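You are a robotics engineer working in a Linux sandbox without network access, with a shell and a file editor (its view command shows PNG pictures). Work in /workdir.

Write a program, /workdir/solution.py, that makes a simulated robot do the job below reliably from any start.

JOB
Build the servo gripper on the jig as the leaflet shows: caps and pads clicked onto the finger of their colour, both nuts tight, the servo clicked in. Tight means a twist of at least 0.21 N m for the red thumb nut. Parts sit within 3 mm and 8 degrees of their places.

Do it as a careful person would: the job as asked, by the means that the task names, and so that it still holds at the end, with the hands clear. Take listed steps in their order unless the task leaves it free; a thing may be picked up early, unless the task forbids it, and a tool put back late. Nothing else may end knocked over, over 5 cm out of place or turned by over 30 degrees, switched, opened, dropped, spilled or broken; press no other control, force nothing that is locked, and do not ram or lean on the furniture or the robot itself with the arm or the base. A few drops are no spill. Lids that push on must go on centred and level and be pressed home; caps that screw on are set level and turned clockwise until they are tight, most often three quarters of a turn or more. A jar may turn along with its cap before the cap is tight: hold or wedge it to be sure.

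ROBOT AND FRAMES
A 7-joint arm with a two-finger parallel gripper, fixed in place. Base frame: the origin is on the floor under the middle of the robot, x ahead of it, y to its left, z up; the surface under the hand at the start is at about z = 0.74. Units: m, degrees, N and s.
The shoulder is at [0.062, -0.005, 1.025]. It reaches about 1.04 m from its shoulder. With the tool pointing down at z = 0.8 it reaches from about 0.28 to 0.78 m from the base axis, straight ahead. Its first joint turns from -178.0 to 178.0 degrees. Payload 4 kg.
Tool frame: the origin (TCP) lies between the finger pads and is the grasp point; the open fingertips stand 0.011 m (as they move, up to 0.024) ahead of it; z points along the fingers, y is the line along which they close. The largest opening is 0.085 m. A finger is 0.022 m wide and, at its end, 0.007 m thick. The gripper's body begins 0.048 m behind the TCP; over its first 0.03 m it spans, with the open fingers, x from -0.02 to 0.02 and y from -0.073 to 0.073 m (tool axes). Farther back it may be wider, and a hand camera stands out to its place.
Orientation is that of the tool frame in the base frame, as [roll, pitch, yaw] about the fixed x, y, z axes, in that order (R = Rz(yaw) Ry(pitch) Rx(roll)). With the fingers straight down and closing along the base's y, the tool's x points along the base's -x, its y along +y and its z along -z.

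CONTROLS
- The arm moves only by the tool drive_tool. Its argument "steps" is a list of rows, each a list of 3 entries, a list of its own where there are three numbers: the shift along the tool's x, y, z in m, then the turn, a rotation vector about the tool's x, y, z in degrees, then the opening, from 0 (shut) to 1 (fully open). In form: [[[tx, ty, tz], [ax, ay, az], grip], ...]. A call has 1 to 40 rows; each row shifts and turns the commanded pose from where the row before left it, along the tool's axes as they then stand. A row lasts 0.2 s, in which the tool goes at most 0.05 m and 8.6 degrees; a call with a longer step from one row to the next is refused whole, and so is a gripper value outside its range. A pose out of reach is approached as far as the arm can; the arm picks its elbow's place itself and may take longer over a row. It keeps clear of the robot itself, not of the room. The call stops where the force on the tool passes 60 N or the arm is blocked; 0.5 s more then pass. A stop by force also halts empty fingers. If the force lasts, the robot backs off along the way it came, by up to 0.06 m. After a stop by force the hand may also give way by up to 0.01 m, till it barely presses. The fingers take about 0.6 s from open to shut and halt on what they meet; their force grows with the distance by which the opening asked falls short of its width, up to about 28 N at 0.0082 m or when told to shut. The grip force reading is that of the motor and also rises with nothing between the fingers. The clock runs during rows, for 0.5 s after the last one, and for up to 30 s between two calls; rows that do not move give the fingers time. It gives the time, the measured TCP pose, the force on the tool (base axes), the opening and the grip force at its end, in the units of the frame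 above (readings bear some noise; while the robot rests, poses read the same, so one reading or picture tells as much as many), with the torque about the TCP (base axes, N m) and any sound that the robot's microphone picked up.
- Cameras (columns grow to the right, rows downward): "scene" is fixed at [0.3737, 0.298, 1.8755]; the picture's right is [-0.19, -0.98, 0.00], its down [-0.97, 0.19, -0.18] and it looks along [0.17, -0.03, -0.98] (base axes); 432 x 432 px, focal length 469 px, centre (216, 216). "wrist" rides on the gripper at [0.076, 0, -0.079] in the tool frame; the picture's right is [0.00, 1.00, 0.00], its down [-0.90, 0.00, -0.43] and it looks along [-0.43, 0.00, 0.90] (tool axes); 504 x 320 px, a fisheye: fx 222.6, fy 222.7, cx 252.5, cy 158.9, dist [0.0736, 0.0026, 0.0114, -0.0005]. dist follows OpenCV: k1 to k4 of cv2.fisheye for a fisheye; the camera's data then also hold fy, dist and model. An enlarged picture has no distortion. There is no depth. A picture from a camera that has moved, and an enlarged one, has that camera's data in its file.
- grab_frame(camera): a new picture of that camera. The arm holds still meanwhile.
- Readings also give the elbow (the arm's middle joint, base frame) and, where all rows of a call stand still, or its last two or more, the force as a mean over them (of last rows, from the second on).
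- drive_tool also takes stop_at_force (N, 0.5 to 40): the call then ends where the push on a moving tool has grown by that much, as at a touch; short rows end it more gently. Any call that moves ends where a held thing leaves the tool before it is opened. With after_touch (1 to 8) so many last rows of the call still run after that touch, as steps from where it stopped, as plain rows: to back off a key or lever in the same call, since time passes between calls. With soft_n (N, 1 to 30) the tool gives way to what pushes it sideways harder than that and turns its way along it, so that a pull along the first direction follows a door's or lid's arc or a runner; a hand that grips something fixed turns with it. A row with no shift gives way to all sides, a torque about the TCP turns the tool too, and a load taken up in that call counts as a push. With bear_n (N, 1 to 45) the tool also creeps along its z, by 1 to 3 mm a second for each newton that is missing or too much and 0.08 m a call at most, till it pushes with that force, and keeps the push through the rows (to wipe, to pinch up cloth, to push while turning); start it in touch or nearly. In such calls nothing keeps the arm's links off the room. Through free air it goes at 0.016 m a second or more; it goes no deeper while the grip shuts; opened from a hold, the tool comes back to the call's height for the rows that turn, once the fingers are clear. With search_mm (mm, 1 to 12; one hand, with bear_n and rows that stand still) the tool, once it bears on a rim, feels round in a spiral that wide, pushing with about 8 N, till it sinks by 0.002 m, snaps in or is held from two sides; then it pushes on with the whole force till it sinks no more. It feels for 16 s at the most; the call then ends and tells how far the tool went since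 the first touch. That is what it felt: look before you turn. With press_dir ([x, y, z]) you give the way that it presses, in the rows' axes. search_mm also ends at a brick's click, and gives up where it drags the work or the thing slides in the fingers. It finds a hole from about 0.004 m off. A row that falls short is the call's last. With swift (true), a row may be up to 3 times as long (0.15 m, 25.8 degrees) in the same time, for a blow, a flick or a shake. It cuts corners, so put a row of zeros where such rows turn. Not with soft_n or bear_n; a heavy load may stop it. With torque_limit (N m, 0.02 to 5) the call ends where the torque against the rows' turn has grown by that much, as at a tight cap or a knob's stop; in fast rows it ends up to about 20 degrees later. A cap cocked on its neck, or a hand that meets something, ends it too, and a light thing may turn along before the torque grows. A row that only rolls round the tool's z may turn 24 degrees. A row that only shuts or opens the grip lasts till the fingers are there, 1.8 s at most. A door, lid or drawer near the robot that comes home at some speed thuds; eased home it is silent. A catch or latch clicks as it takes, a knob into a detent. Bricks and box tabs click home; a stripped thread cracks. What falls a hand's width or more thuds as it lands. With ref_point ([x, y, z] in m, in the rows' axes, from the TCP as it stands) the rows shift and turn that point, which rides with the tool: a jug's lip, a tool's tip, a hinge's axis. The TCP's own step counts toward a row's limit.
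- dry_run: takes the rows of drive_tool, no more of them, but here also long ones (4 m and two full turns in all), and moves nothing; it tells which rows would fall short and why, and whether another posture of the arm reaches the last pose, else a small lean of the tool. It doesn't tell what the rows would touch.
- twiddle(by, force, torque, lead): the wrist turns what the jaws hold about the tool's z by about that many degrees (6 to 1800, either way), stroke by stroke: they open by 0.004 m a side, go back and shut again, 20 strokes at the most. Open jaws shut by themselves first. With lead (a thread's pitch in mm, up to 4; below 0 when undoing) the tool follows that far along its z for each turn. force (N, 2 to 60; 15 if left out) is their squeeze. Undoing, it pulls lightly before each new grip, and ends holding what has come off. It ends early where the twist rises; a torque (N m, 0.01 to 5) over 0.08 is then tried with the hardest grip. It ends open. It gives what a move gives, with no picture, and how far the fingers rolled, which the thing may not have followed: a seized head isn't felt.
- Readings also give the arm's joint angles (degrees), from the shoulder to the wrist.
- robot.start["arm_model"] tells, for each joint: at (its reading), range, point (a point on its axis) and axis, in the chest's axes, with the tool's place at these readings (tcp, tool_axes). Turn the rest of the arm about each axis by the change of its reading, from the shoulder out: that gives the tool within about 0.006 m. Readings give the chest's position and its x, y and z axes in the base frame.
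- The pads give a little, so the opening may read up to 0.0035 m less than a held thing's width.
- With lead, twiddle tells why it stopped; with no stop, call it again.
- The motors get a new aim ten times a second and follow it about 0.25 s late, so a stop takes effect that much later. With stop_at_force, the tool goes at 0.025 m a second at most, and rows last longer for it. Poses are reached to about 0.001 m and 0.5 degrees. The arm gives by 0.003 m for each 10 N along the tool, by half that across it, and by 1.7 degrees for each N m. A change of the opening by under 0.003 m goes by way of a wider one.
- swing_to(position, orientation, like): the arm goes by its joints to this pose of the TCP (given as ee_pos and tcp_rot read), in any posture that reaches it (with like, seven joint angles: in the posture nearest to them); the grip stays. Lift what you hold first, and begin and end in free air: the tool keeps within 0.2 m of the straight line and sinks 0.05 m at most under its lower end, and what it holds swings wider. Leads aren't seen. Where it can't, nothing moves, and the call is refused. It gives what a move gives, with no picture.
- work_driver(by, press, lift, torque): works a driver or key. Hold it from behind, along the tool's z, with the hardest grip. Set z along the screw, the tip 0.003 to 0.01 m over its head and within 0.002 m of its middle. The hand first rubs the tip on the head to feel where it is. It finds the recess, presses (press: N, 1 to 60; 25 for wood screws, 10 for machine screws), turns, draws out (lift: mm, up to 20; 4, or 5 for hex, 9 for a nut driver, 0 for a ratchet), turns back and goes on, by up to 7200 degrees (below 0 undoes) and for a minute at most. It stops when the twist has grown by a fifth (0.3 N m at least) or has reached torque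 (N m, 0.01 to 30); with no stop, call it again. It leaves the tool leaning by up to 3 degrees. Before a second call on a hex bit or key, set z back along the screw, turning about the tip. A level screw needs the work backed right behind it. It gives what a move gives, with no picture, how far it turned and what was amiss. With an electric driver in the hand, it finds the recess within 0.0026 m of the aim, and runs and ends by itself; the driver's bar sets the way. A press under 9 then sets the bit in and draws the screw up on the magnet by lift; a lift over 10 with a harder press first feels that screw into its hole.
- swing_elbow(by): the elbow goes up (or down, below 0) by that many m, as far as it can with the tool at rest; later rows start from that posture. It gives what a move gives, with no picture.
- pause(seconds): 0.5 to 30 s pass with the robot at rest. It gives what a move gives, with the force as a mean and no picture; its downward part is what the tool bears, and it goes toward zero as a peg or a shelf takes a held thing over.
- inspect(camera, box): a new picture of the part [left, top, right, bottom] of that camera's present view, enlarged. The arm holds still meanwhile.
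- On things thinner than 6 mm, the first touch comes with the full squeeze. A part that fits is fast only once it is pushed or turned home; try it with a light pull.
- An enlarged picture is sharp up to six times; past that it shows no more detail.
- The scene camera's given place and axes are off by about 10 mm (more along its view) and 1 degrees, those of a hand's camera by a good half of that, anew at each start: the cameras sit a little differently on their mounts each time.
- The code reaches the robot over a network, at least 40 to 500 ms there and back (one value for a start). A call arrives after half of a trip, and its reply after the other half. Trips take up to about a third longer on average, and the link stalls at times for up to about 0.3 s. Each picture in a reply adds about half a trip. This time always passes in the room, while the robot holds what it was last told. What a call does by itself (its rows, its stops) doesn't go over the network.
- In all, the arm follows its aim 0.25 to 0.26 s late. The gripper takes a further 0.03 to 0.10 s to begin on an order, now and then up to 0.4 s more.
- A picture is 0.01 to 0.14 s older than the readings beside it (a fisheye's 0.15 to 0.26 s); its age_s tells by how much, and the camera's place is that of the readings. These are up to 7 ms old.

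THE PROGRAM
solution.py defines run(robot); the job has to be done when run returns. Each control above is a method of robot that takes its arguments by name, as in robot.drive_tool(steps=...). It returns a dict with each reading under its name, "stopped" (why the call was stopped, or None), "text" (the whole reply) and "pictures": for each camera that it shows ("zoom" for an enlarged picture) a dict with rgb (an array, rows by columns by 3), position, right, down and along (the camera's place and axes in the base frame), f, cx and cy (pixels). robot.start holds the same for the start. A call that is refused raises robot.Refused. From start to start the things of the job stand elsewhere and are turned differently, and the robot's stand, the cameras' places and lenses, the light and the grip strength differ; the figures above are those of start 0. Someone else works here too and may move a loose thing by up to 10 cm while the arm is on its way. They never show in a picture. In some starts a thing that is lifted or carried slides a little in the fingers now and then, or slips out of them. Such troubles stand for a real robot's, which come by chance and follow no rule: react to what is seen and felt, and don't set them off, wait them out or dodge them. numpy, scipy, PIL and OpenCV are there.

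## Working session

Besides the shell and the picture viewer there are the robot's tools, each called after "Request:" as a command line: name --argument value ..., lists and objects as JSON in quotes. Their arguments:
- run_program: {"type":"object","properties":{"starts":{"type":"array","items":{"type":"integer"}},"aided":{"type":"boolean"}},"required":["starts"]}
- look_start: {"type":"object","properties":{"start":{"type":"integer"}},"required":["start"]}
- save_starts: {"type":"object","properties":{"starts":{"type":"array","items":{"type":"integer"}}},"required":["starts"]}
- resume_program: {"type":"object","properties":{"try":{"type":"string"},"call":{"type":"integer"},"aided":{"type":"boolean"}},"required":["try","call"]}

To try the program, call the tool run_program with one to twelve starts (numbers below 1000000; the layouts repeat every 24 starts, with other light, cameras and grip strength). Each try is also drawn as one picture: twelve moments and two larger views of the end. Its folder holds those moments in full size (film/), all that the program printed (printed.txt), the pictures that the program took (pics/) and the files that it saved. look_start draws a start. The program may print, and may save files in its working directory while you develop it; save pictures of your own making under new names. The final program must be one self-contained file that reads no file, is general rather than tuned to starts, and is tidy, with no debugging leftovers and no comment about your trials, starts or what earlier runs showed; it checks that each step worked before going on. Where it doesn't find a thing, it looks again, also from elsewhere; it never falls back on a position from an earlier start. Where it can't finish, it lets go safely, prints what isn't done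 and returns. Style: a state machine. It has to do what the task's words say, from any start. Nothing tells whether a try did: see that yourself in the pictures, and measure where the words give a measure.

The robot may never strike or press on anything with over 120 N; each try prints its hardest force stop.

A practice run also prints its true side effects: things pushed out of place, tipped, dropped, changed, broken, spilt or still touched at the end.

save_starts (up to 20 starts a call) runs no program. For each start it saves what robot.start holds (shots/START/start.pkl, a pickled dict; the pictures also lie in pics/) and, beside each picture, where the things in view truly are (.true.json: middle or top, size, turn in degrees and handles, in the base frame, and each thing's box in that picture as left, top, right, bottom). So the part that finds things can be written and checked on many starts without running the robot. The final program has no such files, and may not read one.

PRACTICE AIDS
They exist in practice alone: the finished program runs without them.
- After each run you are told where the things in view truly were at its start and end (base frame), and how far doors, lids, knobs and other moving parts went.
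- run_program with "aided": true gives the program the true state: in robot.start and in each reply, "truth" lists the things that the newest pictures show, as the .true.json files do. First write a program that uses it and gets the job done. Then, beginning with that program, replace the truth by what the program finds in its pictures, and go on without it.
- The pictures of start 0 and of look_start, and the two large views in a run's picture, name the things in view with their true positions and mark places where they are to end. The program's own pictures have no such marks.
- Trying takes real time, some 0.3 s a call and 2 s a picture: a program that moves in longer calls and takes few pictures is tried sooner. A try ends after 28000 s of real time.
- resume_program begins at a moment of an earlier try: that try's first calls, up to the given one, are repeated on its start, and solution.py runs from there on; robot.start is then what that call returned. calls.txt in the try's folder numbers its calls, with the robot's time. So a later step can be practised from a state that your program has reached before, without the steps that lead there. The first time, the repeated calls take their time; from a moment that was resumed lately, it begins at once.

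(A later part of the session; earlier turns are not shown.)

```bash
cd /workdir && cat src/a_base.py src/b_parts.py
```

```text
"""Builds the servo gripper on its jig.

The hand camera finds the jig and is calibrated on the jig's printed outlines. Each part is then
found by its colour and shape, gripped, measured in the fingers, lowered onto its pins under force
control and checked in place. A state machine (class Builder) leads through these steps.

Lengths are in mm and angles in degrees; poses are 4 x 4 matrices. The jig's frame lies on the jig's
top, under the middle of the palm, with x toward the orange finger and y toward the fingertips.
"""
from dataclasses import dataclass, field

import cv2
import numpy as np
from scipy import ndimage
from scipy.optimize import least_squares
from scipy.spatial import cKDTree
from scipy.spatial.transform import Rotation

TABLE_Z = 740.0


# ---------------------------------------------------------------- geometry

def frame(position=(0, 0, 0), rotation=np.eye(3)):
    pose = np.eye(4)
    pose[:3, :3], pose[:3, 3] = rotation, position
    return pose


def turn(*vector):
    return Rotation.from_rotvec(np.array(vector, float), degrees=True).as_matrix()


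def turn_of(rotation):
    return Rotation.from_matrix(rotation[:3, :3]).as_rotvec(degrees=True)


def flat(x, y, z, yaw=0.0):
    return frame((x, y, z), turn(0, 0, yaw))


def nudge(step):
    """The pose of a shift and a rotation vector, given as six numbers."""
    return frame(step[:3], turn(*step[3:6]))


def raised(pose, height):
    return flat(0, 0, height) @ pose


def inverse(pose):
    return frame(-pose[:3, :3].T @ pose[:3, 3], pose[:3, :3].T)


def carry(pose, points):
    return np.asarray(points, float) @ pose[:3, :3].T + pose[:3, 3]


def wrap(angle, period=360.0):
    return (angle + period / 2) % period - period / 2


def heading(vector):
    return np.degrees(np.arctan2(vector[1], vector[0]))


def direction(angle):
    return np.stack([np.cos(np.radians(angle)), np.sin(np.radians(angle))], -1)


def yaw_of(pose):
    return heading(pose[:2, 0])


def tilt_of(pose):
    return np.degrees(np.arccos(np.clip(abs(pose[2, 2]), 0, 1)))


def apart(a, b):
    """The distance between two poses, seen from above."""
    return np.linalg.norm(a[:2, 3] - b[:2, 3])


def at_height(points, z):
    return np.c_[points, np.full(len(points), float(z))]


def pointing_down(yaw, lean=0.0):
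    """Tool axes with the camera toward yaw; a lean tips the fingers that way too."""
    return turn(0, 0, yaw) @ np.diag([1.0, -1.0, -1.0]) @ turn(0, lean, 0)


def tool_yaw(pose):
    return heading(pose[:2, 1]) + 90


def arc(centre, radius, start, end, step=10):
    count = int(np.ceil(abs(end - start) / step)) + 1
    return np.asarray(centre, float) + radius * direction(np.linspace(start, end, count))


def circle(centre, radius):
    return arc(centre, radius, 0, 360)[:-1]


def box(centre, half_x, half_y, radius=0.0):
    corners = [(1, 1), (-1, 1), (-1, -1), (1, -1)]
    if radius == 0:
        return np.array(corners) * (half_x, half_y) + np.asarray(centre, float)
    inner = np.array(corners) * (half_x - radius, half_y - radius) + centre
    return np.vstack([arc(c, radius, 90 * i, 90 * i + 90) for i, c in enumerate(inner)])


def band(spine, radius):
    """The outline, counter-clockwise, of all that lies within radius of a polyline."""
    outline = []
    for line in (np.array(spine, float), np.array(spine, float)[::-1]):
        sides = [heading(b - a) - 90 for a, b in zip(line, line[1:])]
        for joint, before, after in zip(line[1:], sides, sides[1:]):
            bend = wrap(after - before)
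            if bend > 0:
                outline.append(arc(joint, radius, before, before + bend))
            else:
                outline.append([joint + radius / np.cos(np.radians(bend / 2)) * direction(before + bend / 2)])
        outline.append(arc(line[-1], radius, sides[-1], sides[-1] + 180))
    return np.vstack(outline)


def mirrored(outline):
    return (np.asarray(outline, float) * (-1, 1))[::-1]


def lattice(*ranges):
    return np.stack(np.meshgrid(*ranges, indexing="ij"), -1).reshape(-1, len(ranges)).astype(float)


def rim(outline, spacing, shift=0.0):
    """Evenly spaced points round an outline."""
    loop = np.vstack([outline, outline[:1]])
    length = np.r_[0, np.cumsum(np.linalg.norm(np.diff(loop, axis=0), axis=1))]
    places = np.linspace(0, length[-1], max(8, int(length[-1] / spacing)), endpoint=False) + spacing / 2 + shift
    return np.stack([np.interp(places % length[-1], length, loop[:, k]) for k in (0, 1)], 1)


def along(outline, z, spacing):
    """Points round a counter-clockwise outline and their outward normals, corners left out."""
    chord = rim(outline, spacing, 0.5) - rim(outline, spacing, -0.5)
    span = np.linalg.norm(chord, axis=1)
    normals = np.c_[chord[:, 1], -chord[:, 0]] / span[:, None]
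    return at_height(rim(outline, spacing), z)[span > 0.985], at_height(normals, 0)[span > 0.985]


# ---------------------------------------------------------------- the parts and their places

@dataclass
class Solid:
    """An upright prism. colour: None where it is that of the part, "" for bare metal."""
    outline: np.ndarray
    low: float
    high: float
    colour: str = None


@dataclass
class Hold:
    """A way to grip a part: where, across which direction (None: any), how wide, and the fingertips' height."""
    point: tuple
    across: float
    width: float
    height: float
    cost: float = 0.0
    builds: bool = True


@dataclass(eq=False)
class Kind:
    """A sort of part, standing on z = 0. rims: outline and height of further edges. period: its symmetry in degrees."""
    name: str
    colour: str
    solids: list
    holds: list
    rims: list = field(default_factory=list)
    period: float = 360.0

    def __post_init__(self):
        self.height = max(solid.high for solid in self.solids)
        self.outline = self.solids[0].outline
        self.middle = np.r_[(self.outline.min(0) + self.outline.max(0)) / 2, 0]
        self.radius = np.linalg.norm(self.outline - self.middle[:2], axis=1).max()
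        self.relief = np.zeros((2 * int(4 * self.radius + 8),) * 2, np.float32)
        for solid in self.solids:
            cv2.fillPoly(self.relief, [self.cells(solid.outline)], solid.high)
        inner = lattice(*[np.arange(-self.radius, self.radius, 5)] * 2) + self.middle[:2]
        tops = np.vstack([np.c_[inner, self.top(inner)]]
                         + [at_height(rim(s.outline, 2), s.high) for s in self.solids])
        self.cloud = tops[tops[:, 2] > 0]

    def cells(self, points):
        cells = np.rint(4 * (points[..., :2] - self.middle[:2]) + len(self.relief) / 2)
        return np.clip(cells, 0, len(self.relief) - 1).astype(np.int32)

    def top(self, points):
        """The part's height at these points of its own frame; 0 beside it."""
        cells = self.cells(points)
        return self.relief[cells[..., 1], cells[..., 0]]

    def corners(self, margin=0.0):
        low, high = self.outline.min(0) - margin, self.outline.max(0) + margin
        return np.array([(x, y, z) for x in (low[0], high[0]) for y in (low[1], high[1]) for z in (0, self.height)])


@dataclass
class Step:
    """A part and its place in the frame of what it sits on. lead: how far it slides on. fit: how it is fixed."""
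    kind: Kind
    place: np.ndarray
    lead: float
    on: str = "jig"
    fit: str = "loose"


JIG_HEIGHT = 8.0
JIG_PLATE = box((0, 30), 105, 135)
JIG_PINS = [(0, 25), (-15, -60), (79.3, 47.5), (-79.3, 47.5), (62.3, 96.5), (-62.3, 96.5)]
FINGER_ORIGIN = np.array([79.3, 22.5])
FINGER_SPINE = np.array([(0, 0), (0, 50), (-34, 98), (-34, 124)], float)
PINION_AXIS = (7.66, -35.7)
POCKET = (7.66, -24.7)
STUDS = [(0, 80), (0, -80)]


def teeth(angles, flank):
    """The outline of gear teeth; flank holds pairs of radius and half width, from the root out."""
    tooth = np.array([(r, -w) for r, w in flank] + [(r, w) for r, w in flank[::-1]])
    return np.vstack([tooth @ turn(0, 0, angle)[:2, :2].T for angle in angles])


def holes(centres, radius, z):
    return [(circle(centre, radius), z) for centre in centres]


def pin(centre, radius, top, collar=None):
    """A steel pin that stands on a part 10 mm thick."""
    collars = [Solid(circle(centre, collar), 10, 10.5, "white")] if collar else []
    return collars + [Solid(circle(centre, radius), 10, top, "")]


def finger(colour, side):
    flip = np.array([side, 1])
    spine = FINGER_SPINE * flip
    slant = heading(spine[2] - spine[1])
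    solids = [Solid(band(spine, 10), 0, 10), Solid(box(flip * (-34, 116), 3, 9), 10, 25)]
    solids += pin(spine[0], 4, 28, 7) + pin(spine[1], 4, 28, 7)
    holds = [Hold(spine[1] + way * direction(slant), slant + 90, 20, 1.5, cost)
             for way, cost in ((17, 0), (28, 2), (40, 5))]
    holds += [Hold((0, way), 0, 20, 1.5, cost) for way, cost in ((33, 1), (18, 5))]
    holds += [Hold(spine[1], None, 8, 12.5, 10, False)]
    return Kind(colour + " finger", colour, solids, holds, holes([(0, 25), (-17 * side, 74)], 3.7, 10))


def gear_arm(colour, way, angles):
    end = 65 * direction(way)
    rim = teeth(angles, [(16.7, 1.85), (20, 1.45), (22, 0.55)])
    outline = np.vstack([arc(end, 9, way - 90, way + 90), arc((0, 0), 16.8, way + 32.4, angles[0] - 6.5), rim,
                         arc((0, 0), 16.8, angles[-1] + 6.5, way + 360 - 32.4)])
    holds = [Hold(reach * direction(way), way + 90, 18, 1.5, cost) for reach, cost in ((32, 0), (42, 2), (52, 6))]
    holds += [Hold((0, 0), way + 90 + off, 43, 1.5, 10, False) for off in (-30, 0, 30)]
    return Kind(colour + " gear arm", colour, [Solid(outline, 0, 10)], holds, holes([(0, 0), end], 4.8, 10))


def cap(colour):
    return Kind(colour + " cap", colour, [Solid(circle((0, 0), 8), 0, 12.6)], [Hold((0, 0), None, 16, 2.5)], period=0)


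def pad(colour):
    return Kind(colour + " pad", colour, [Solid(box((0, 0), 8, 14), 0, 21)],
                [Hold((0, 0), 0, 16, 5), Hold((0, 0), 0, 16, 11.5, 4), Hold((0, 0), 90, 28, 5, 5)], period=180)


PLATE = box((0, 0), 28, 93, 8)
PALM = Kind("palm", "black",
            [Solid(PLATE, 0, 10)] + pin(PINION_AXIS, 3, 28, 6) + pin(STUDS[0], 3, 38) + pin(STUDS[1], 3, 38)
            + [solid for x in (-20.4, 20.4) for y in (-5, 45) for solid in pin((x, y), 4, 21.5, 7)],
            [Hold((0, y), 0, 56, 1.5, abs(y) / 6) for y in (0, -18, 18, -32, 32)]
            + [Hold((0, -5), 0, 48.8, 12, 10, False)], holes(JIG_PINS[:2], 3.9, 10))
LINK = Kind("link", "white", [Solid(band([(-32.5, 0), (32.5, 0)], 9), 0, 10)],
            [Hold((x, 0), 90, 18, 1.5, abs(x) / 5) for x in (0, -12, 12, -22, 22)],
            holes([(-32.5, 0), (32.5, 0)], 4.8, 10), 180)
PINION = Kind("pinion", "brass",
              [Solid(teeth(85.5 + 36 * np.arange(10), [(9.2, 1.8), (11.7, 1.6), (14.5, 0.6)]), 0, 10),
               Solid(circle((0, 0), 7), 10, 19)], [Hold((0, 0), None, 14, 11.5)], holes([(0, 0)], 3.4, 19), 36)
SPACER = Kind("spacer", "white", [Solid(circle((0, 0), 8), 0, 12, "")], [Hold((0, 0), None, 16, 2.5)],
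              holes([(0, 0)], 3.5, 12), 0)
COVER = Kind("cover", "blue",
             [Solid(PLATE, 0, 8), Solid(box(POCKET, 17.5, 26.5), 8, 14), Solid(box(POCKET, 14.5, 23.5)[::-1], 8, 8)],
             [Hold((0, y), 0, 56, 1.2, abs(y + 3) / 6) for y in (-3, -20, 14, -35, 30)]
             + [Hold(POCKET, 90, 53, 9, 10, False)], holes(STUDS, 3.9, 8) + holes([PINION_AXIS], 8.4, 8))
FLUTES = np.tile([14, 14, 12.75, 12.75], 12)[:, None] * direction(7.5 * np.arange(48) - 3.75)
NUT = Kind("thumb nut", "red", [Solid(FLUTES, 0, 16)], [Hold((0, 0), None, 27.5, 6.5)], holes([(0, 0)], 3.4, 16), 30)
SERVO = Kind("servo", "black", [Solid(box((0, 0), 14, 23, 2), 1, 35), Solid(circle((0, -11), 10.5), 35, 39, "white")],
             [Hold((0, 0), 0, 28, 15), Hold((0, 0), 90, 46, 15, 4)],
             [(box((0, 0), 14.15, 23.15, 2), z) for z in (15.5, 23.5)])
FINGERS = {"green": finger("green", -1), "orange": finger("orange", 1)}
GEAR_ARMS = {"green": gear_arm("green", 155, 236.25 + 22.5 * np.arange(9)),
             "orange": gear_arm("orange", 25, 112.5 + 22.5 * np.arange(10))}
CAPS = {colour: cap(colour) for colour in FINGERS}
PADS = {colour: pad(colour) for colour in FINGERS}
KINDS = [PALM, COVER, *FINGERS.values(), *GEAR_ARMS.values(), LINK, SERVO, NUT, PINION, *PADS.values(),
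         *CAPS.values(), SPACER]
JIG = Kind("jig", "white", [Solid(JIG_PLATE, 0, JIG_HEIGHT)]
           + [Solid(circle(place, 3), JIG_HEIGHT, JIG_HEIGHT + 8, "") for place in JIG_PINS], [])

SIDES = {"green": -1, "orange": 1}
LEAFLET = [
    Step(PALM, flat(0, 0, 0), 8),
    *[Step(FINGERS[c], flat(79.3 * s, 22.5, 0), 8) for c, s in SIDES.items()],
    *[Step(GEAR_ARMS[c], flat(20.4 * s, -5, 10.5), 17.5, "palm") for c, s in SIDES.items()],
    Step(PINION, flat(*PINION_AXIS, 10.5), 17.5, "palm"),
    *[Step(LINK, flat(49.85 * s, 58.75, 10.5, 25 * s), 17.5, "palm") for s in SIDES.values()],
    *[Step(PADS[c], flat(-34 * s, 116, 10), 15, c + " finger", "click") for c, s in SIDES.items()],
    *[Step(CAPS[c], flat(0, y, 20.5), 7.5, c + " finger", "click") for c in SIDES for y in (0, 50)],
    *[Step(SPACER, flat(*stud, 10), 28, "palm") for stud in STUDS],
    Step(COVER, flat(0, 0, 22), 16, "palm"),
    *[Step(NUT, flat(*stud, 30), 8, "palm", "screw") for stud in STUDS],
    Step(SERVO, flat(*POCKET, 8), 6, "cover", "click"),
]
```

```bash
cd /workdir && cat src/c_arm.py src/h_plan.py src/g_bench.py
```

```text
# ---------------------------------------------------------------- the arm

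FULL_OPENING = 85.0


class Trouble(Exception):
    """A step can't go on as planned."""


def tip_depth(gap):
    """How far the fingertips stand ahead of the TCP at this opening."""
    return 24.3 - 57 * (1 - np.sqrt(1 - ((gap / 2 - 6) / 57) ** 2))


class Kinematics:
    """The arm's joints, to tell beforehand which poses are in easy reach."""

    def __init__(self, start):
        model = start["arm_model"]
        chest = frame(1000 * np.array(start["chest position"]), np.array(start["chest axes"]).T)
        self.zero = np.array(model["at"])
        self.limits = np.array(model["range"])
        self.points = carry(chest, 1000 * np.array(model["point"]))
        self.axes = np.array(model["axis"]) @ chest[:3, :3].T
        self.axes /= np.linalg.norm(self.axes, axis=1)[:, None]
        self.tool = chest @ frame(1000 * np.array(model["tcp"]), np.array(model["tool_axes"]).T)
        self.shoulder = np.r_[self.points[0, :2], self.points[1, 2]]
        self.hand_length = np.linalg.norm(self.tool[:3, 3] - self.points[5])
        upper, fore = np.linalg.norm(np.diff(self.points[[1, 3, 5]], axis=0), axis=1)
        self.span = [np.sqrt(upper ** 2 + fore ** 2 + 2 * upper * fore * np.cos(np.radians(bend)))
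                     for bend in (self.limits[3, 1] - 8, self.limits[3, 0] + 20)]

    def azimuth(self, position):
        return heading(position[:2] - self.shoulder[:2])

    def radius(self, position):
        return np.linalg.norm(position[:2] - self.shoulder[:2])

    def twist(self, pose):
        """How far the camera's side of the hand is turned from facing outward."""
        return wrap(tool_yaw(pose) - self.azimuth(pose[:3, 3]))

    def in_span(self, pose):
        wrist = pose[:3, 3] - self.hand_length * pose[:3, 2]
        return self.span[0] < np.linalg.norm(wrist - self.shoulder) < self.span[1]

    def forward(self, angles):
        pose, points, axes = np.eye(4), [], []
        turns = Rotation.from_rotvec(self.axes * (angles - self.zero)[:, None], degrees=True).as_matrix()
        for point, axis, rotation in zip(self.points, self.axes, turns):
            points.append(carry(pose, point))
            axes.append(pose[:3, :3] @ axis)
            pose = pose @ frame(point - rotation @ point, rotation)
        return pose @ self.tool, np.array(points), np.array(axes)

    def posture(self, pose):
        """Joint angles with the elbow up that reach the pose, or None."""
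        if not self.in_span(pose):
            return None
        low, high = self.limits[:, 0] + 5, self.limits[:, 1] - 5
        angles = np.clip([self.azimuth(pose[:3, 3]), 45, 0, 70, 0, 60, self.twist(pose)], low, high)
        for _ in range(40):
            reached, points, axes = self.forward(angles)
            error = np.r_[pose[:3, 3] - reached[:3, 3], 300 * np.radians(turn_of(pose @ inverse(reached)))]
            if np.linalg.norm(error) < 1:
                return angles
            jacobian = np.r_[np.cross(axes, reached[:3, 3] - points).T, 300 * axes.T]
            step = np.degrees(jacobian.T @ np.linalg.solve(jacobian @ jacobian.T + 100 * np.eye(6), error))
            angles = np.clip(angles + step * min(1, 20 / np.abs(step).max()), low, high)
        return None


class Arm:
    """Moves the tool to poses of the base frame, keeping track of the pose last commanded."""

    def __init__(self, robot):
        self.robot = robot
        self.model = Kinematics(robot.start)
        self.opening, self.heard = FULL_OPENING, ""
        self.note(robot.start)
        self.aim = self.pose.copy()
        self.twist = self.model.twist(self.aim)

    def note(self, reply):
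        rotation = Rotation.from_euler("xyz", reply["tcp_rot"], degrees=True).as_matrix()
        self.pose = frame(1000 * np.array(reply["ee_pos"]), rotation)
        self.force = np.array(reply["ft_force"])
        self.gap = 1000 * reply["finger_gap"]
        self.joints = np.array(reply["joint angles"])
        self.text = reply["text"]
        self.heard += reply["text"]
        return reply

    def set_aim(self, pose):
        self.aim = pose.copy()
        self.twist += wrap(self.model.twist(pose) - self.twist)

    def call(self, control, **arguments):
        """Runs a control that moves the tool by itself."""
        reply = self.note(getattr(self.robot, control)(**arguments))
        self.set_aim(self.pose)
        return reply

    def rest(self, seconds=0.5):
        self.note(self.robot.pause(seconds=seconds))

    def swing(self, pose):
        """Goes through free air to the pose, in a posture with the elbow up."""
        posture = self.model.posture(pose)
        if posture is None:
            return False
        angles = Rotation.from_matrix(pose[:3, :3]).as_euler("xyz", degrees=True)
        try:
            reply = self.call("swing_to", position=(pose[:3, 3] / 1000).tolist(), orientation=angles.tolist(),
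                              like=posture.tolist())
        except self.robot.Refused:
            return False
        self.twist = self.model.twist(self.pose)
        if reply["stopped"] or np.linalg.norm(self.pose[:3, 3] - pose[:3, 3]) > 3:
            return False
        self.set_aim(pose)
        return True

    def line(self, start, goal, step=40.0, angle=8.0, ease=0):
        """Poses from start to goal; the hand turns the way that keeps its last joint in range."""
        twist = self.twist + wrap(self.model.twist(start) - self.twist)
        end = twist + wrap(self.model.twist(goal) - twist)
        if abs(end) > 195 and abs(end - twist) > 20:
            end = wrap(end)
        spin = end - twist + wrap(self.model.azimuth(goal[:3, 3]) - self.model.azimuth(start[:3, 3]))
        bend = turn_of(start[:3, :3].T @ turn(0, 0, -spin) @ goal[:3, :3])
        shift = goal[:3, 3] - start[:3, 3]
        rows = max(np.linalg.norm(shift) / step, np.hypot(spin, 1.2 * np.linalg.norm(bend)) / angle, 1e-3)
        slowing = 0.5 ** np.arange(1, ease + 1)
        speeds = np.r_[np.ones(int(np.ceil(max(0, rows - slowing.sum())))), slowing]
        return [frame(start[:3, 3] + s * shift, turn(0, 0, s * spin) @ start[:3, :3] @ turn(*s * bend))
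                for s in np.cumsum(speeds) / speeds.sum()]

    def follow(self, poses, **options):
        """Runs through the poses, one a row. Returns why the arm stopped, or None."""
        for first in range(0, len(poses), 40):
            part = [self.aim] + poses[first:first + 40]
            steps = [inverse(a) @ b for a, b in zip(part, part[1:])]
            rows = [[(s[:3, 3] / 1000).tolist(), turn_of(s).tolist(), self.opening / FULL_OPENING] for s in steps]
            reply = self.note(self.robot.drive_tool(steps=rows, **options))
            stopped = reply["stopped"] or ("out of reach" if "out of reach" in reply["text"] else None)
            if stopped:
                self.resume(part, "now lies on the row's line" in stopped)
                return stopped
            for pose in part[1:]:
                self.set_aim(pose)
        return None

    def resume(self, poses, on_line):
        """After a stop, works out where the commanded pose has come to lie."""
        places = np.array([p[:3, 3] for p in poses])
        steps = np.diff(places, axis=0)
        share = ((self.pose[:3, 3] - places[:-1]) * steps).sum(1) / ((steps ** 2).sum(1) + 1e-9)
        nearest = places[:-1] + np.clip(share, 0, 1)[:, None] * steps
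        turned = [np.linalg.norm(turn_of(inverse(p) @ self.pose)) for p in poses[1:]]
        row = np.argmin(np.linalg.norm(nearest - self.pose[:3, 3], axis=1) + turned)
        for pose in poses[:row + 1]:
            self.set_aim(pose)
        self.set_aim(frame(nearest[row], poses[row + 1][:3, :3]) if on_line else self.pose)

    def move(self, goal, step=40.0, ease=2, **options):
        return self.follow(self.line(self.aim, goal, step, ease=ease), **options)

    def feel(self, goal, force, step=3.0):
        """Goes slowly toward the goal and stops at a touch."""
        return self.move(goal, step, 0, stop_at_force=force)

    def grip(self, opening):
        self.opening = float(np.clip(opening, 0, FULL_OPENING))
        return self.follow([self.aim])



# ---------------------------------------------------------------- planning grasps and ways

HOVER = 75.0


def near(points, pose, reach):
    return points[np.linalg.norm(points[:, :2] - pose[:2, 3], axis=1) < reach]


def room(pose, width, points, inner=None):
    """How much room the hand has sideways at this pose and on its way in: by the fingertips, and elsewhere."""
    x, y, z = carry(inverse(pose), points).T
    y, half, tip = np.abs(y), width / 2, tip_depth(width)
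    inner = half if inner is None else inner
    boxes = [(-11, 11, inner, half + 7.5, tip + 0.5), (-11, 11, inner, half + 15, tip - 16),
             (-11, 11, inner, half + 24, tip - 24), (-20, 20, 0, half + 38, tip - 35),
             (-38, 38, 0, 74, -42), (30, 110, 0, 40, -52), (-80, 80, 0, 80, -130)]
    gaps = []
    for back, front, within, without, low in boxes:
        level = (z < low) & (z > -330) & (y > within - 1)
        aside = np.maximum([np.maximum(back - x[level], x[level] - front), y[level] - without], 0)
        gaps.append(np.linalg.norm(aside, axis=0).min(initial=50))
    return gaps[0], min(gaps[1:])


@dataclass
class Grasp:
    """A tool pose for gripping a part, with the opening to come in with. builds: it can be fitted so."""
    hold: Hold
    pose: np.ndarray
    opening: float
    cost: float
    builds: bool

    @property
    def hover(self):
        return self.pose @ flat(0, 0, -HOVER)


class Planner:
    """Chooses grasps, places to put a part down and ways through the air."""

    def __init__(self, model, bench):
        self.model, self.bench = model, bench

    def strain(self, pose, lift=HOVER):
        """A cost for how awkward a pose is for the arm; infinite out of reach."""
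        if not (self.model.in_span(pose) and self.model.in_span(pose @ flat(0, 0, -lift))):
            return np.inf
        twist = abs(self.model.twist(pose))
        inward = max(0, twist - 100) * max(0, 420 - self.model.radius(pose[:3, 3])) / 1500
        return twist / 60 + max(0, twist - 150) / 10 + inward

    @staticmethod
    def tool_at(pose, hold, across, lean=0.0):
        """The tool's pose for a hold on a part at this pose."""
        rotation = pointing_down(yaw_of(pose) + across - 90, lean)
        tip = carry(pose, (*hold.point, hold.height + 11 * np.sin(np.radians(lean))))
        return frame(tip - rotation[:, 2] * tip_depth(hold.width - 2), rotation)

    @staticmethod
    def directions(kind, hold):
        if hold.across is None:
            return np.arange(0, 360, 15.0)
        return hold.across + np.array([0, 180])

    def crowding(self, pose, width, low, tall, inner=None):
        """The play that the open fingers can have on each side, and a cost for how tight the place is."""
        tips, body = room(pose, width, low, inner)
        play = min(5.0, tips / 2)
        if play < 1.2 or body < 1:
            return play, np.inf
        doubt = 8 if room(pose, width, tall)[1] < 5 else 0
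        return play, 1.5 * (5 - play) + max(0, 15 - body) / 2 + doubt

    def surroundings(self, pose, but=None):
        return [near(self.bench.obstacles(but, height), pose, 330) for height in (LOW_CLUTTER, TALL_CLUTTER)]

    def seat(self, kind, hold, grip, target, around=None):
        """How to set a part, held at grip in the tool, on its target: cost, the part's pose and the fingers' play."""
        around = around or self.surroundings(target)
        options = []
        for yaw in np.arange(0, 360, 15.0 if kind.period == 0 else kind.period):
            place = target @ flat(0, 0, 0, yaw)
            tool = place @ inverse(grip)
            cost = self.strain(tool)
            play, tight = self.crowding(tool, hold.width, *around) if cost < np.inf else (0, 0)
            options.append((cost + tight, place, play))
        return min(options, key=lambda option: option[0])

    def grasp(self, thing, target, tried=()):
        """The best grasp for fitting the part; failing that, one to fetch it to a better place."""
        kind, around, there = thing.kind, self.surroundings(thing.pose, thing), self.surroundings(target)
        options = []
        for hold in kind.holds:
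            for across in self.directions(kind, hold) if hold.builds else ():
                pose = self.tool_at(thing.pose, hold, across)
                option = self.rate(hold, pose, hold.width, around, tried, True)
                if option.cost < np.inf and hold.across is not None:
                    option.cost += self.seat(kind, hold, inverse(pose) @ thing.pose, target, there)[0]
                options.append(option)
        if min(option.cost for option in options) > 18:
            options += [option for hold in kind.holds for option in self.fetches(thing, hold, around, tried)]
        best = min(options, key=lambda option: option.cost)
        return best if best.cost < np.inf else None

    def rate(self, hold, pose, width, around, tried, builds):
        cost, play = hold.cost + self.strain(pose), 0
        if cost < np.inf:
            play, tight = self.crowding(pose, width, *around, inner=hold.width / 2)
            cost += tight + 6 * sum(np.abs(pose - other)[:3].dot((10, 10, 10, 1)).sum() < 8 for other in tried)
        return Grasp(hold, pose, width + 2 * play, cost, builds)

    def fetches(self, thing, hold, around, tried):
        """Grasps that lean to reach farther. A bar may be taken askew: it turns as the fingers shut."""
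        skews = (0, -15, 15, -30, 30, -45, 45, -60, 60) if hold.across is not None and hold.builds else (0,)
        for skew in skews:
            width = hold.width / np.cos(np.radians(skew)) + 22 * abs(np.tan(np.radians(skew)))
            for across in self.directions(thing.kind, hold) + skew if width < FULL_OPENING - 6 else ():
                poses = (self.tool_at(thing.pose, hold, across, lean) for lean in (0, 12, 22, 32, 42, 52))
                pose = next((pose for pose in poses if self.strain(pose) < np.inf), None)
                if pose is not None:
                    option = self.rate(hold, pose, width, around, tried, False)
                    option.cost += 18 + tilt_of(pose) / 5 + abs(skew) / 4
                    yield option

    def parking(self, kind, hold, grip, pose):
        """A free and handy place on the table for a part that is held at grip and was level at pose."""
        bench, options = self.bench, []
        obstacles = cKDTree(bench.obstacles()[:, :2])
        middle = carry(pose, kind.middle)
        spots = carry(bench.plate.pose, at_height(lattice(np.arange(-450, 451, 15), np.arange(-180, 260, 15)), 0))
        radii = np.linalg.norm(spots[:, :2] - self.model.shoulder[:2], axis=1)
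        spots = spots[(radii > 380) & (radii < 660) & (obstacles.query(spots[:, :2])[0] > 20)]
        outline = at_height(rim(kind.outline, 8), 0) - kind.middle
        for spot in spots:
            for spin in (0, -40, 40, -80, 80):
                yaw = yaw_of(pose) + self.model.azimuth(spot) - self.model.azimuth(middle) + spin
                place = flat(*spot, yaw)
                space = obstacles.query(carry(place, outline)[:, :2])[0].min()
                if space > 12:
                    way = np.linalg.norm(spot - middle) + np.linalg.norm(spot - bench.jig[:3, 3])
                    options.append((max(0, 35 - space) / 2 + way / 60 + abs(spin) / 40, place @ flat(*-kind.middle)))
        best = (np.inf, None)
        for cost, place in sorted(options, key=lambda option: option[0])[:300]:
            tool = place @ inverse(grip)
            cost += self.strain(tool)
            if cost < best[0] and bench.on_table(carry(place, kind.corners()), 15):
                cost += self.crowding(tool, hold.width + 10, *self.surroundings(tool), inner=0)[1]
                best = min(best, (cost, place), key=lambda option: option[0])
        if best[1] is None:
            raise Trouble(f"there is no free place for the {kind.name}")
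        return best[1]

    def way(self, arm, goal, load=None):
        """Poses that lead to the goal round the arm's base, as low as is clear. load: a part and its grip."""
        obstacles = self.bench.obstacles(clutter=TALL_CLUTTER)
        obstacles = obstacles[obstacles[:, 2] > TABLE_Z + 12]
        start, best = arm.aim, (np.inf, None)
        for lift, pull in sorted(lattice((0, 20, 45, 80, 130, 190), (0, 90, 180)).tolist(), key=lambda c: c[0] + c[1]):
            height = max(start[2, 3], goal[2, 3]) + lift
            first, last = raised(start, height - start[2, 3]), raised(goal, height - goal[2, 3])
            level = self.bowed(first, arm.line(first, last, 30, ease=2), pull)
            cost = (lift + pull) / 100 + 100 * any(not self.model.in_span(pose) for pose in level)
            for pose in level if cost < best[0] else ():
                points = near(obstacles, pose, 330)
                space = min(room(pose @ flat(0, 0, 8), arm.opening, points, 0))
                if load:
                    local = carry(inverse(pose @ load[1]), points)
                    low, high = load[0].corners()[[0, -1], :2]
                    aside = np.linalg.norm(np.maximum(np.maximum(low - local[:, :2], local[:, :2] - high), 0), axis=1)
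                    space = min(space, aside[local[:, 2] > -8].min(initial=50))
                cost += max(0, 12 - space)
            if cost < best[0]:
                best = (cost, [first] + level)
            if cost < (lift + pull) / 100 + 0.01:
                break
        return best[1]

    def bowed(self, start, poses, pull):
        """Bends a straight way so that it keeps its distance from the arm's base, less pull in the middle."""
        axis = self.model.shoulder[:2]
        ends = [pose[:2, 3] - axis for pose in (start, poses[-1])]
        length = np.linalg.norm(ends[1] - ends[0])
        if length < 60:
            return poses
        bent = []
        for pose in poses:
            share = np.linalg.norm(pose[:2, 3] - start[:2, 3]) / length
            radius = self.model.radius(pose[:3, 3]) - min(pull, length / 3) * np.sin(np.pi * share)
            least = min(330, (1 - share) * np.linalg.norm(ends[0]) + share * np.linalg.norm(ends[1]))
            place = axis + max(radius, least) * direction(self.model.azimuth(pose[:3, 3]))
            bent.append(frame((*place, pose[2, 3]), pose[:3, :3]))
        return bent


# ---------------------------------------------------------------- what stands on the table

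LEAFLET_WIDTH, LEAFLET_LENGTH, LEAFLET_SLOPE = 425.0, 300.0, 60.0
MAP_CELL = 5.0
LOW_CLUTTER, TALL_CLUTTER = 25.0, 130.0


class Bench:
    """The jig with what is built on it, the loose parts, the leaflet and whatever else is in the way."""

    def __init__(self, jig, palette, views):
        self.jig, self.palette = jig, palette
        self.plate = Thing(JIG, raised(jig, -JIG_HEIGHT))
        self.loose, self.built = [], []
        across, away = np.meshgrid(np.arange(-700, 600, MAP_CELL), np.arange(-300, 500, MAP_CELL))
        self.places = carry(self.plate.pose, np.dstack([across, away, 0 * away]))
        sights = [(view, palette.sort(view)) for view in views]
        table = np.any([self.charted(view, grown(grown(masks["table"], -4), 4)) for view, masks in sights], 0)
        pale = np.any([self.charted(view, masks["white"] & ~view.hand(6) & ~grown(self.plate.mask(view), 3))
                       for view, masks in sights], 0)
        self.board = self.find_leaflet(np.where(table, -1.0, 1.0 * pale))
        _, labels, stats, _ = cv2.connectedComponentsWithStats(table.astype(np.uint8))
        hull = cv2.convexHull(cv2.findNonZero(np.uint8(labels == 1 + np.argmax(stats[1:, cv2.CC_STAT_AREA]))))[:, 0]
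        self.edge = self.places[hull[:, 1], hull[:, 0], :2].astype(np.float32)
        self.clutter = grown(cv2.fillConvexPoly(np.zeros(table.shape, np.uint8), hull, 1), -3)
        self.clutter &= np.any([self.charted(view, ~view.hand(6)) for view in views], 0)
        for view in views:
            self.take_in(view)

    def charted(self, view, mask):
        return view.sample(mask.astype(np.float32), view.project(self.places)) > 0.5

    def find_leaflet(self, paleness):
        """Points on the leaflet's face, from the straight foot that it has on the table behind the jig."""
        cells = lattice(*[np.arange(-55, 56)] * 2)[:, ::-1] * MAP_CELL
        behind = carry(inverse(self.jig), self.places)[..., 1] > JIG_PLATE[:, 1].max()
        best = (0, None)
        for yaw in range(-40, 41, 2):
            x, y = (cells @ turn(0, 0, yaw)[:2, :2]).T
            beside = np.abs(x) - LEAFLET_WIDTH / 2
            weights = (np.abs(y) < 15) * (beside < 25) * np.where((y > 0) & (beside < 0), 1.0, -1.0)
            score = cv2.filter2D(paleness, -1, weights.reshape(111, 111), borderType=cv2.BORDER_CONSTANT) * behind
            if score.max() > best[0]:
                best = (score.max(), flat(*self.places.reshape(-1, 3)[score.argmax()], yaw_of(self.jig) + yaw))
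        if best[1] is None:
            raise Trouble("the leaflet isn't found")
        x, up = lattice(np.linspace(-1, 1, 89) * (LEAFLET_WIDTH / 2 + 6), np.linspace(0, LEAFLET_LENGTH, 41)).T
        return carry(best[1], np.c_[x, up[:, None] * direction(LEAFLET_SLOPE)] - (0, 3, 0))

    def take_in(self, view):
        """Brings the list of loose parts up to date with a picture, and returns the parts that it shows."""
        masks = self.palette.sort(view)
        known = grown(self.plate.mask(view), 2) | view.paint([self.board], 2)
        seen = ~view.hand(6) & ~(known & (masks["white"] | masks["black"]))
        for thing in self.built:
            seen &= ~thing.mask(view)
        for thing in list(self.loose):
            shape = thing.mask(view)
            whole = view.holds(view.project(carry(thing.pose, thing.kind.cloud))).mean() > 0.7
            if whole and (shape & seen & masks["table"]).sum() > (0.9 if thing.kind is SPACER else 0.6) * shape.sum():
                self.loose.remove(thing)
        found = [thing for thing in find_things(view, masks, seen)
                 if self.on_table(thing.centre[None], -5) and self.enter(thing)]
        for thing in self.loose:
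            known |= thing.mask(view)
        bare = grown(grown(masks["table"], -3), 3) | grown(known, 8)
        self.clutter &= ~self.charted(view, bare & ~view.hand(6))
        return found

    def enter(self, thing):
        """Lists a part unless a likelier one has its place."""
        rivals = [other for other in self.loose if thing.overlaps(other)]
        if any(other.rank > thing.rank + (0.15 if other.kind is thing.kind else 0) for other in rivals):
            return False
        self.loose = [other for other in self.loose if other not in rivals] + [thing]
        return True

    def obstacles(self, but=None, clutter=LOW_CLUTTER):
        """Points on the top of all that stands on the table. clutter: the height taken for unknown things."""
        things = [thing for thing in [self.plate] + self.built + self.loose if thing is not but]
        unknown = self.places[grown(grown(self.clutter, -1), 1)] + (0, 0, clutter)
        return np.vstack([self.board, unknown] + [carry(thing.pose, thing.kind.cloud) for thing in things])

    def on_table(self, points, margin):
        return all(cv2.pointPolygonTest(self.edge, (float(x), float(y)), True) > margin for x, y in points[:, :2])
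```

```bash
cd /workdir && cat src/i_build.py
```

```text
# ---------------------------------------------------------------- the state machine

SURVEY_HEIGHT = TABLE_Z + 290
SURVEY_SPOTS = [(0, 150), (-300, 180), (-280, -60), (0, -120), (270, -60), (280, 180)]
CALIBRATION_VIEWS = [(0, 24, 290, 12, 125), (100, 0, 260, 20, 125), (0, 0, 280, 25, 125), (-100, 0, 260, 20, 125),
                     (-55, 0, 160, 25, 75)]
ABOVE_PINS = 12.0


class Builder:
    """Each state is a method that returns the next state, or None at the end."""

    def __init__(self, robot):
        self.arm = Arm(robot)
        self.model = self.arm.model
        self.camera = Camera(robot, self.arm)
        self.todo = list(LEAFLET)
        self.frames = {}
        self.tried = []

    def run(self):
        state = self.find_jig
        while state:
            state = state()

    # ------------------------------------------------------------ getting to know the place

    def find_jig(self):
        start = self.model.azimuth(self.arm.pose[:3, 3])
        for offset in (0, 45, -45, 90, -90):
            azimuth = start + offset
            pose = frame((*self.model.shoulder[:2] + 400 * direction(azimuth), SURVEY_HEIGHT + 10),
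                         pointing_down(azimuth, 15))
            if offset or not self.arm.swing(pose):
                self.arm.move(pose)
            for guess in jig_guesses(self.camera.wide(190)):
                if self.model.radius(guess[:3, 3]) < 750:
                    view = self.camera.look(carry(guess, at_height(box((0, 0), 110, 140), 0)))
                    for yaw in (0, 180):
                        trace = trace_jig(view, guess @ flat(0, 0, 0, yaw) @ flat(*-JIG.middle))
                        if trace:
                            self.frames["jig"] = flat(*trace[0][:2, 3], TABLE_Z + JIG_HEIGHT, yaw_of(trace[0]))
                            return self.calibrate
        raise Trouble("the jig isn't found")

    def calibrate(self):
        jig, views, traces = self.frames["jig"], [], []
        middle = carry(jig, JIG.middle)
        for twist, lean, distance, slant, half in CALIBRATION_VIEWS:
            pose = self.camera.pose_to_see(middle, distance, self.model.azimuth(middle) + twist, lean, slant)
            if self.model.posture(pose) is None or self.arm.move(pose, ease=3):
                continue
            self.arm.rest()
            view = self.camera.look(carry(jig, at_height(box(JIG.middle[:2], min(half, 95), half), 0)))
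            self.camera.average_mount(view)
            trace = trace_jig(view, jig)
            if trace:
                views.append(view)
                traces.append(trace[1])
                if len(views) >= 3:
                    self.camera.error, jig, miss = calibrate(views, traces, jig)
        if len(views) < 3 or miss > 0.3:
            raise Trouble("the camera can't be calibrated on the jig")
        self.frames["jig"], self.palette = jig, Palette(views[0], jig)
        return self.survey

    def vantage(self, spot):
        """A pose, high above everything, from which the camera has a spot of the table in view."""
        azimuth = self.model.azimuth(spot)
        pose = self.camera.pose_to_see(spot, 390, azimuth, np.clip((self.model.radius(spot) - 400) / 12, 0, 28), 10)
        radius = np.clip(self.model.radius(pose[:3, 3]), 300, 640)
        return frame((*self.model.shoulder[:2] + radius * direction(azimuth), SURVEY_HEIGHT), pose[:3, :3])

    def survey(self):
        jig, views = self.frames["jig"], []
        self.arm.move(raised(self.arm.aim, 120))
        for spot in SURVEY_SPOTS:
            self.arm.move(self.vantage(carry(jig, (*spot, -JIG_HEIGHT))))
            self.arm.rest()
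            views.append(self.camera.wide(160))
        self.bench = Bench(jig, self.palette, views)
        self.planner = Planner(self.model, self.bench)
        return self.choose

    # ------------------------------------------------------------ taking a part

    @property
    def target(self):
        return self.frames[self.step.on] @ self.step.place

    def travel(self, goal, load=None):
        first, *level = self.planner.way(self.arm, goal, load)
        up = self.arm.line(self.arm.aim, first, 30, ease=1) if first[2, 3] > self.arm.aim[2, 3] + 1 else []
        stopped = self.arm.follow(up + level + self.arm.line(level[-1], goal, 30, ease=3))
        if stopped:
            raise Trouble(stopped)

    def choose(self):
        if not self.todo:
            return self.finish
        self.step = self.todo[0]
        things = [thing for thing in self.bench.loose if thing.kind is self.step.kind]
        plans = [(self.planner.grasp(thing, self.target, self.tried), thing) for thing in things]
        plans = [(grasp, thing) for grasp, thing in plans if grasp]
        if not plans:
            raise Trouble(f"no {self.step.kind.name} is found")
        self.grasp, self.thing = min(plans, key=lambda plan: plan[0].cost - 100 * min(plan[1].score, 0.8)
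                                     + apart(plan[1].pose, self.target) / 100)
        return self.approach

    def approach(self):
        """Looks at the part again from close above it."""
        kind = self.step.kind
        self.arm.opening = FULL_OPENING
        self.travel(self.grasp.hover)
        self.arm.rest()
        view = self.camera.look(carry(self.thing.pose, kind.corners(30)))
        self.bench.take_in(view)
        things = [thing for thing in self.bench.loose
                  if thing.kind is kind and np.linalg.norm(thing.centre - self.thing.centre) < 20]
        if not things:
            self.bench.take_in(self.camera.wide(170))
            return self.choose
        self.thing = things[0]
        self.thing.pose, share = settle(view, self.thing)
        if share < 0.4:
            self.bench.loose.remove(self.thing)
            return self.choose
        self.grasp = self.planner.grasp(self.thing, self.target, self.tried)
        if self.grasp is None:
            return self.choose
        return self.pick if apart(self.grasp.hover, self.arm.aim) < 25 else self.approach

    def pick(self):
        arm, grasp, thing = self.arm, self.grasp, self.thing
        arm.opening = grasp.opening
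        self.travel(grasp.hover)
        if arm.feel(grasp.pose @ flat(0, 0, -5), 5, 5) or arm.feel(grasp.pose, 5, 2.5):
            self.tried.append(grasp.pose)
            arm.move(grasp.hover)
            return self.choose
        arm.grip(0)
        if not grasp.hold.width - 5 < arm.gap < grasp.opening:
            arm.grip(grasp.opening)
            arm.move(grasp.hover)
            return self.choose
        self.bench.loose.remove(thing)
        self.grip = inverse(grasp.pose) @ thing.pose
        arm.move(raised(arm.aim, 25), 12, 0)
        return self.carry_over if grasp.builds else self.park

    def park(self):
        """Puts the part down where it is easy to grip."""
        arm, kind = self.arm, self.step.kind
        place = self.planner.parking(kind, self.grasp.hold, self.grip, self.thing.pose)
        tool = place @ inverse(self.grip)
        self.travel(raised(tool, 25), (kind, self.grip))
        arm.feel(raised(tool, 4), 4, 5) or arm.feel(raised(tool, -1), 3, 1.5)
        arm.grip(arm.gap + 12)
        arm.move(arm.aim @ flat(0, 0, -HOVER), 25)
        self.bench.loose.append(Thing(kind, place))
        return self.choose

    # ------------------------------------------------------------ fitting it

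    def carry_over(self):
        cost, self.place, self.play = self.planner.seat(self.step.kind, self.grasp.hold, self.grip, self.target)
        self.travel(raised(self.place @ inverse(self.grip), self.step.lead + ABOVE_PINS), (self.step.kind, self.grip))
        return self.align

    def align(self):
        kind = self.step.kind
        self.arm.rest()
        view = self.camera.look(carry(self.arm.pose @ self.grip, kind.corners(8)))
        self.grip, share = held_pose(view, kind, self.grip)
        return self.insert

    def insert(self):
        arm, step = self.arm, self.step
        self.seat = self.place @ inverse(self.grip)
        arm.move(raised(self.seat, step.lead + 2), 2, 1)
        arm.feel(raised(self.seat, step.lead - 3), 8, 1.2) or arm.feel(raised(self.seat, -2), 8, 2)
        if step.fit == "click":
            arm.feel(raised(self.seat, -14), 25, 1.5)
        elif step.fit == "screw":
            return self.screw
        return self.release

    def screw(self):
        self.arm.call("twiddle", by=1800, force=15, torque=0.3, lead=1.0)
        self.arm.call("twiddle", by=1800, force=15, torque=0.3, lead=1.0)
        self.arm.opening = self.arm.gap
        return self.release

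    def release(self):
        arm = self.arm
        arm.move(raised(arm.aim, max(0, arm.pose[2, 3] - arm.aim[2, 3])), 3, 0)
        arm.grip(self.grasp.hold.width + 2 * max(self.play, 2))
        arm.move(raised(arm.aim, 60), 15)
        return self.check

    def check(self):
        kind = self.step.kind
        self.arm.grip(FULL_OPENING)
        view = self.camera.look(carry(self.place, kind.corners(12)))
        pose, share = locate(view, kind, self.place)
        self.frames[kind.name] = pose if share > 0.5 and apart(pose, self.place) < 1.2 else self.place
        self.bench.built.append(Thing(kind, self.place))
        self.todo.pop(0)
        self.tried = []
        return self.choose

    def finish(self):
        self.travel(self.vantage(self.frames["jig"][:3, 3]))
        print("The gripper is built.")


def run(robot):
    Builder(robot).run()
```

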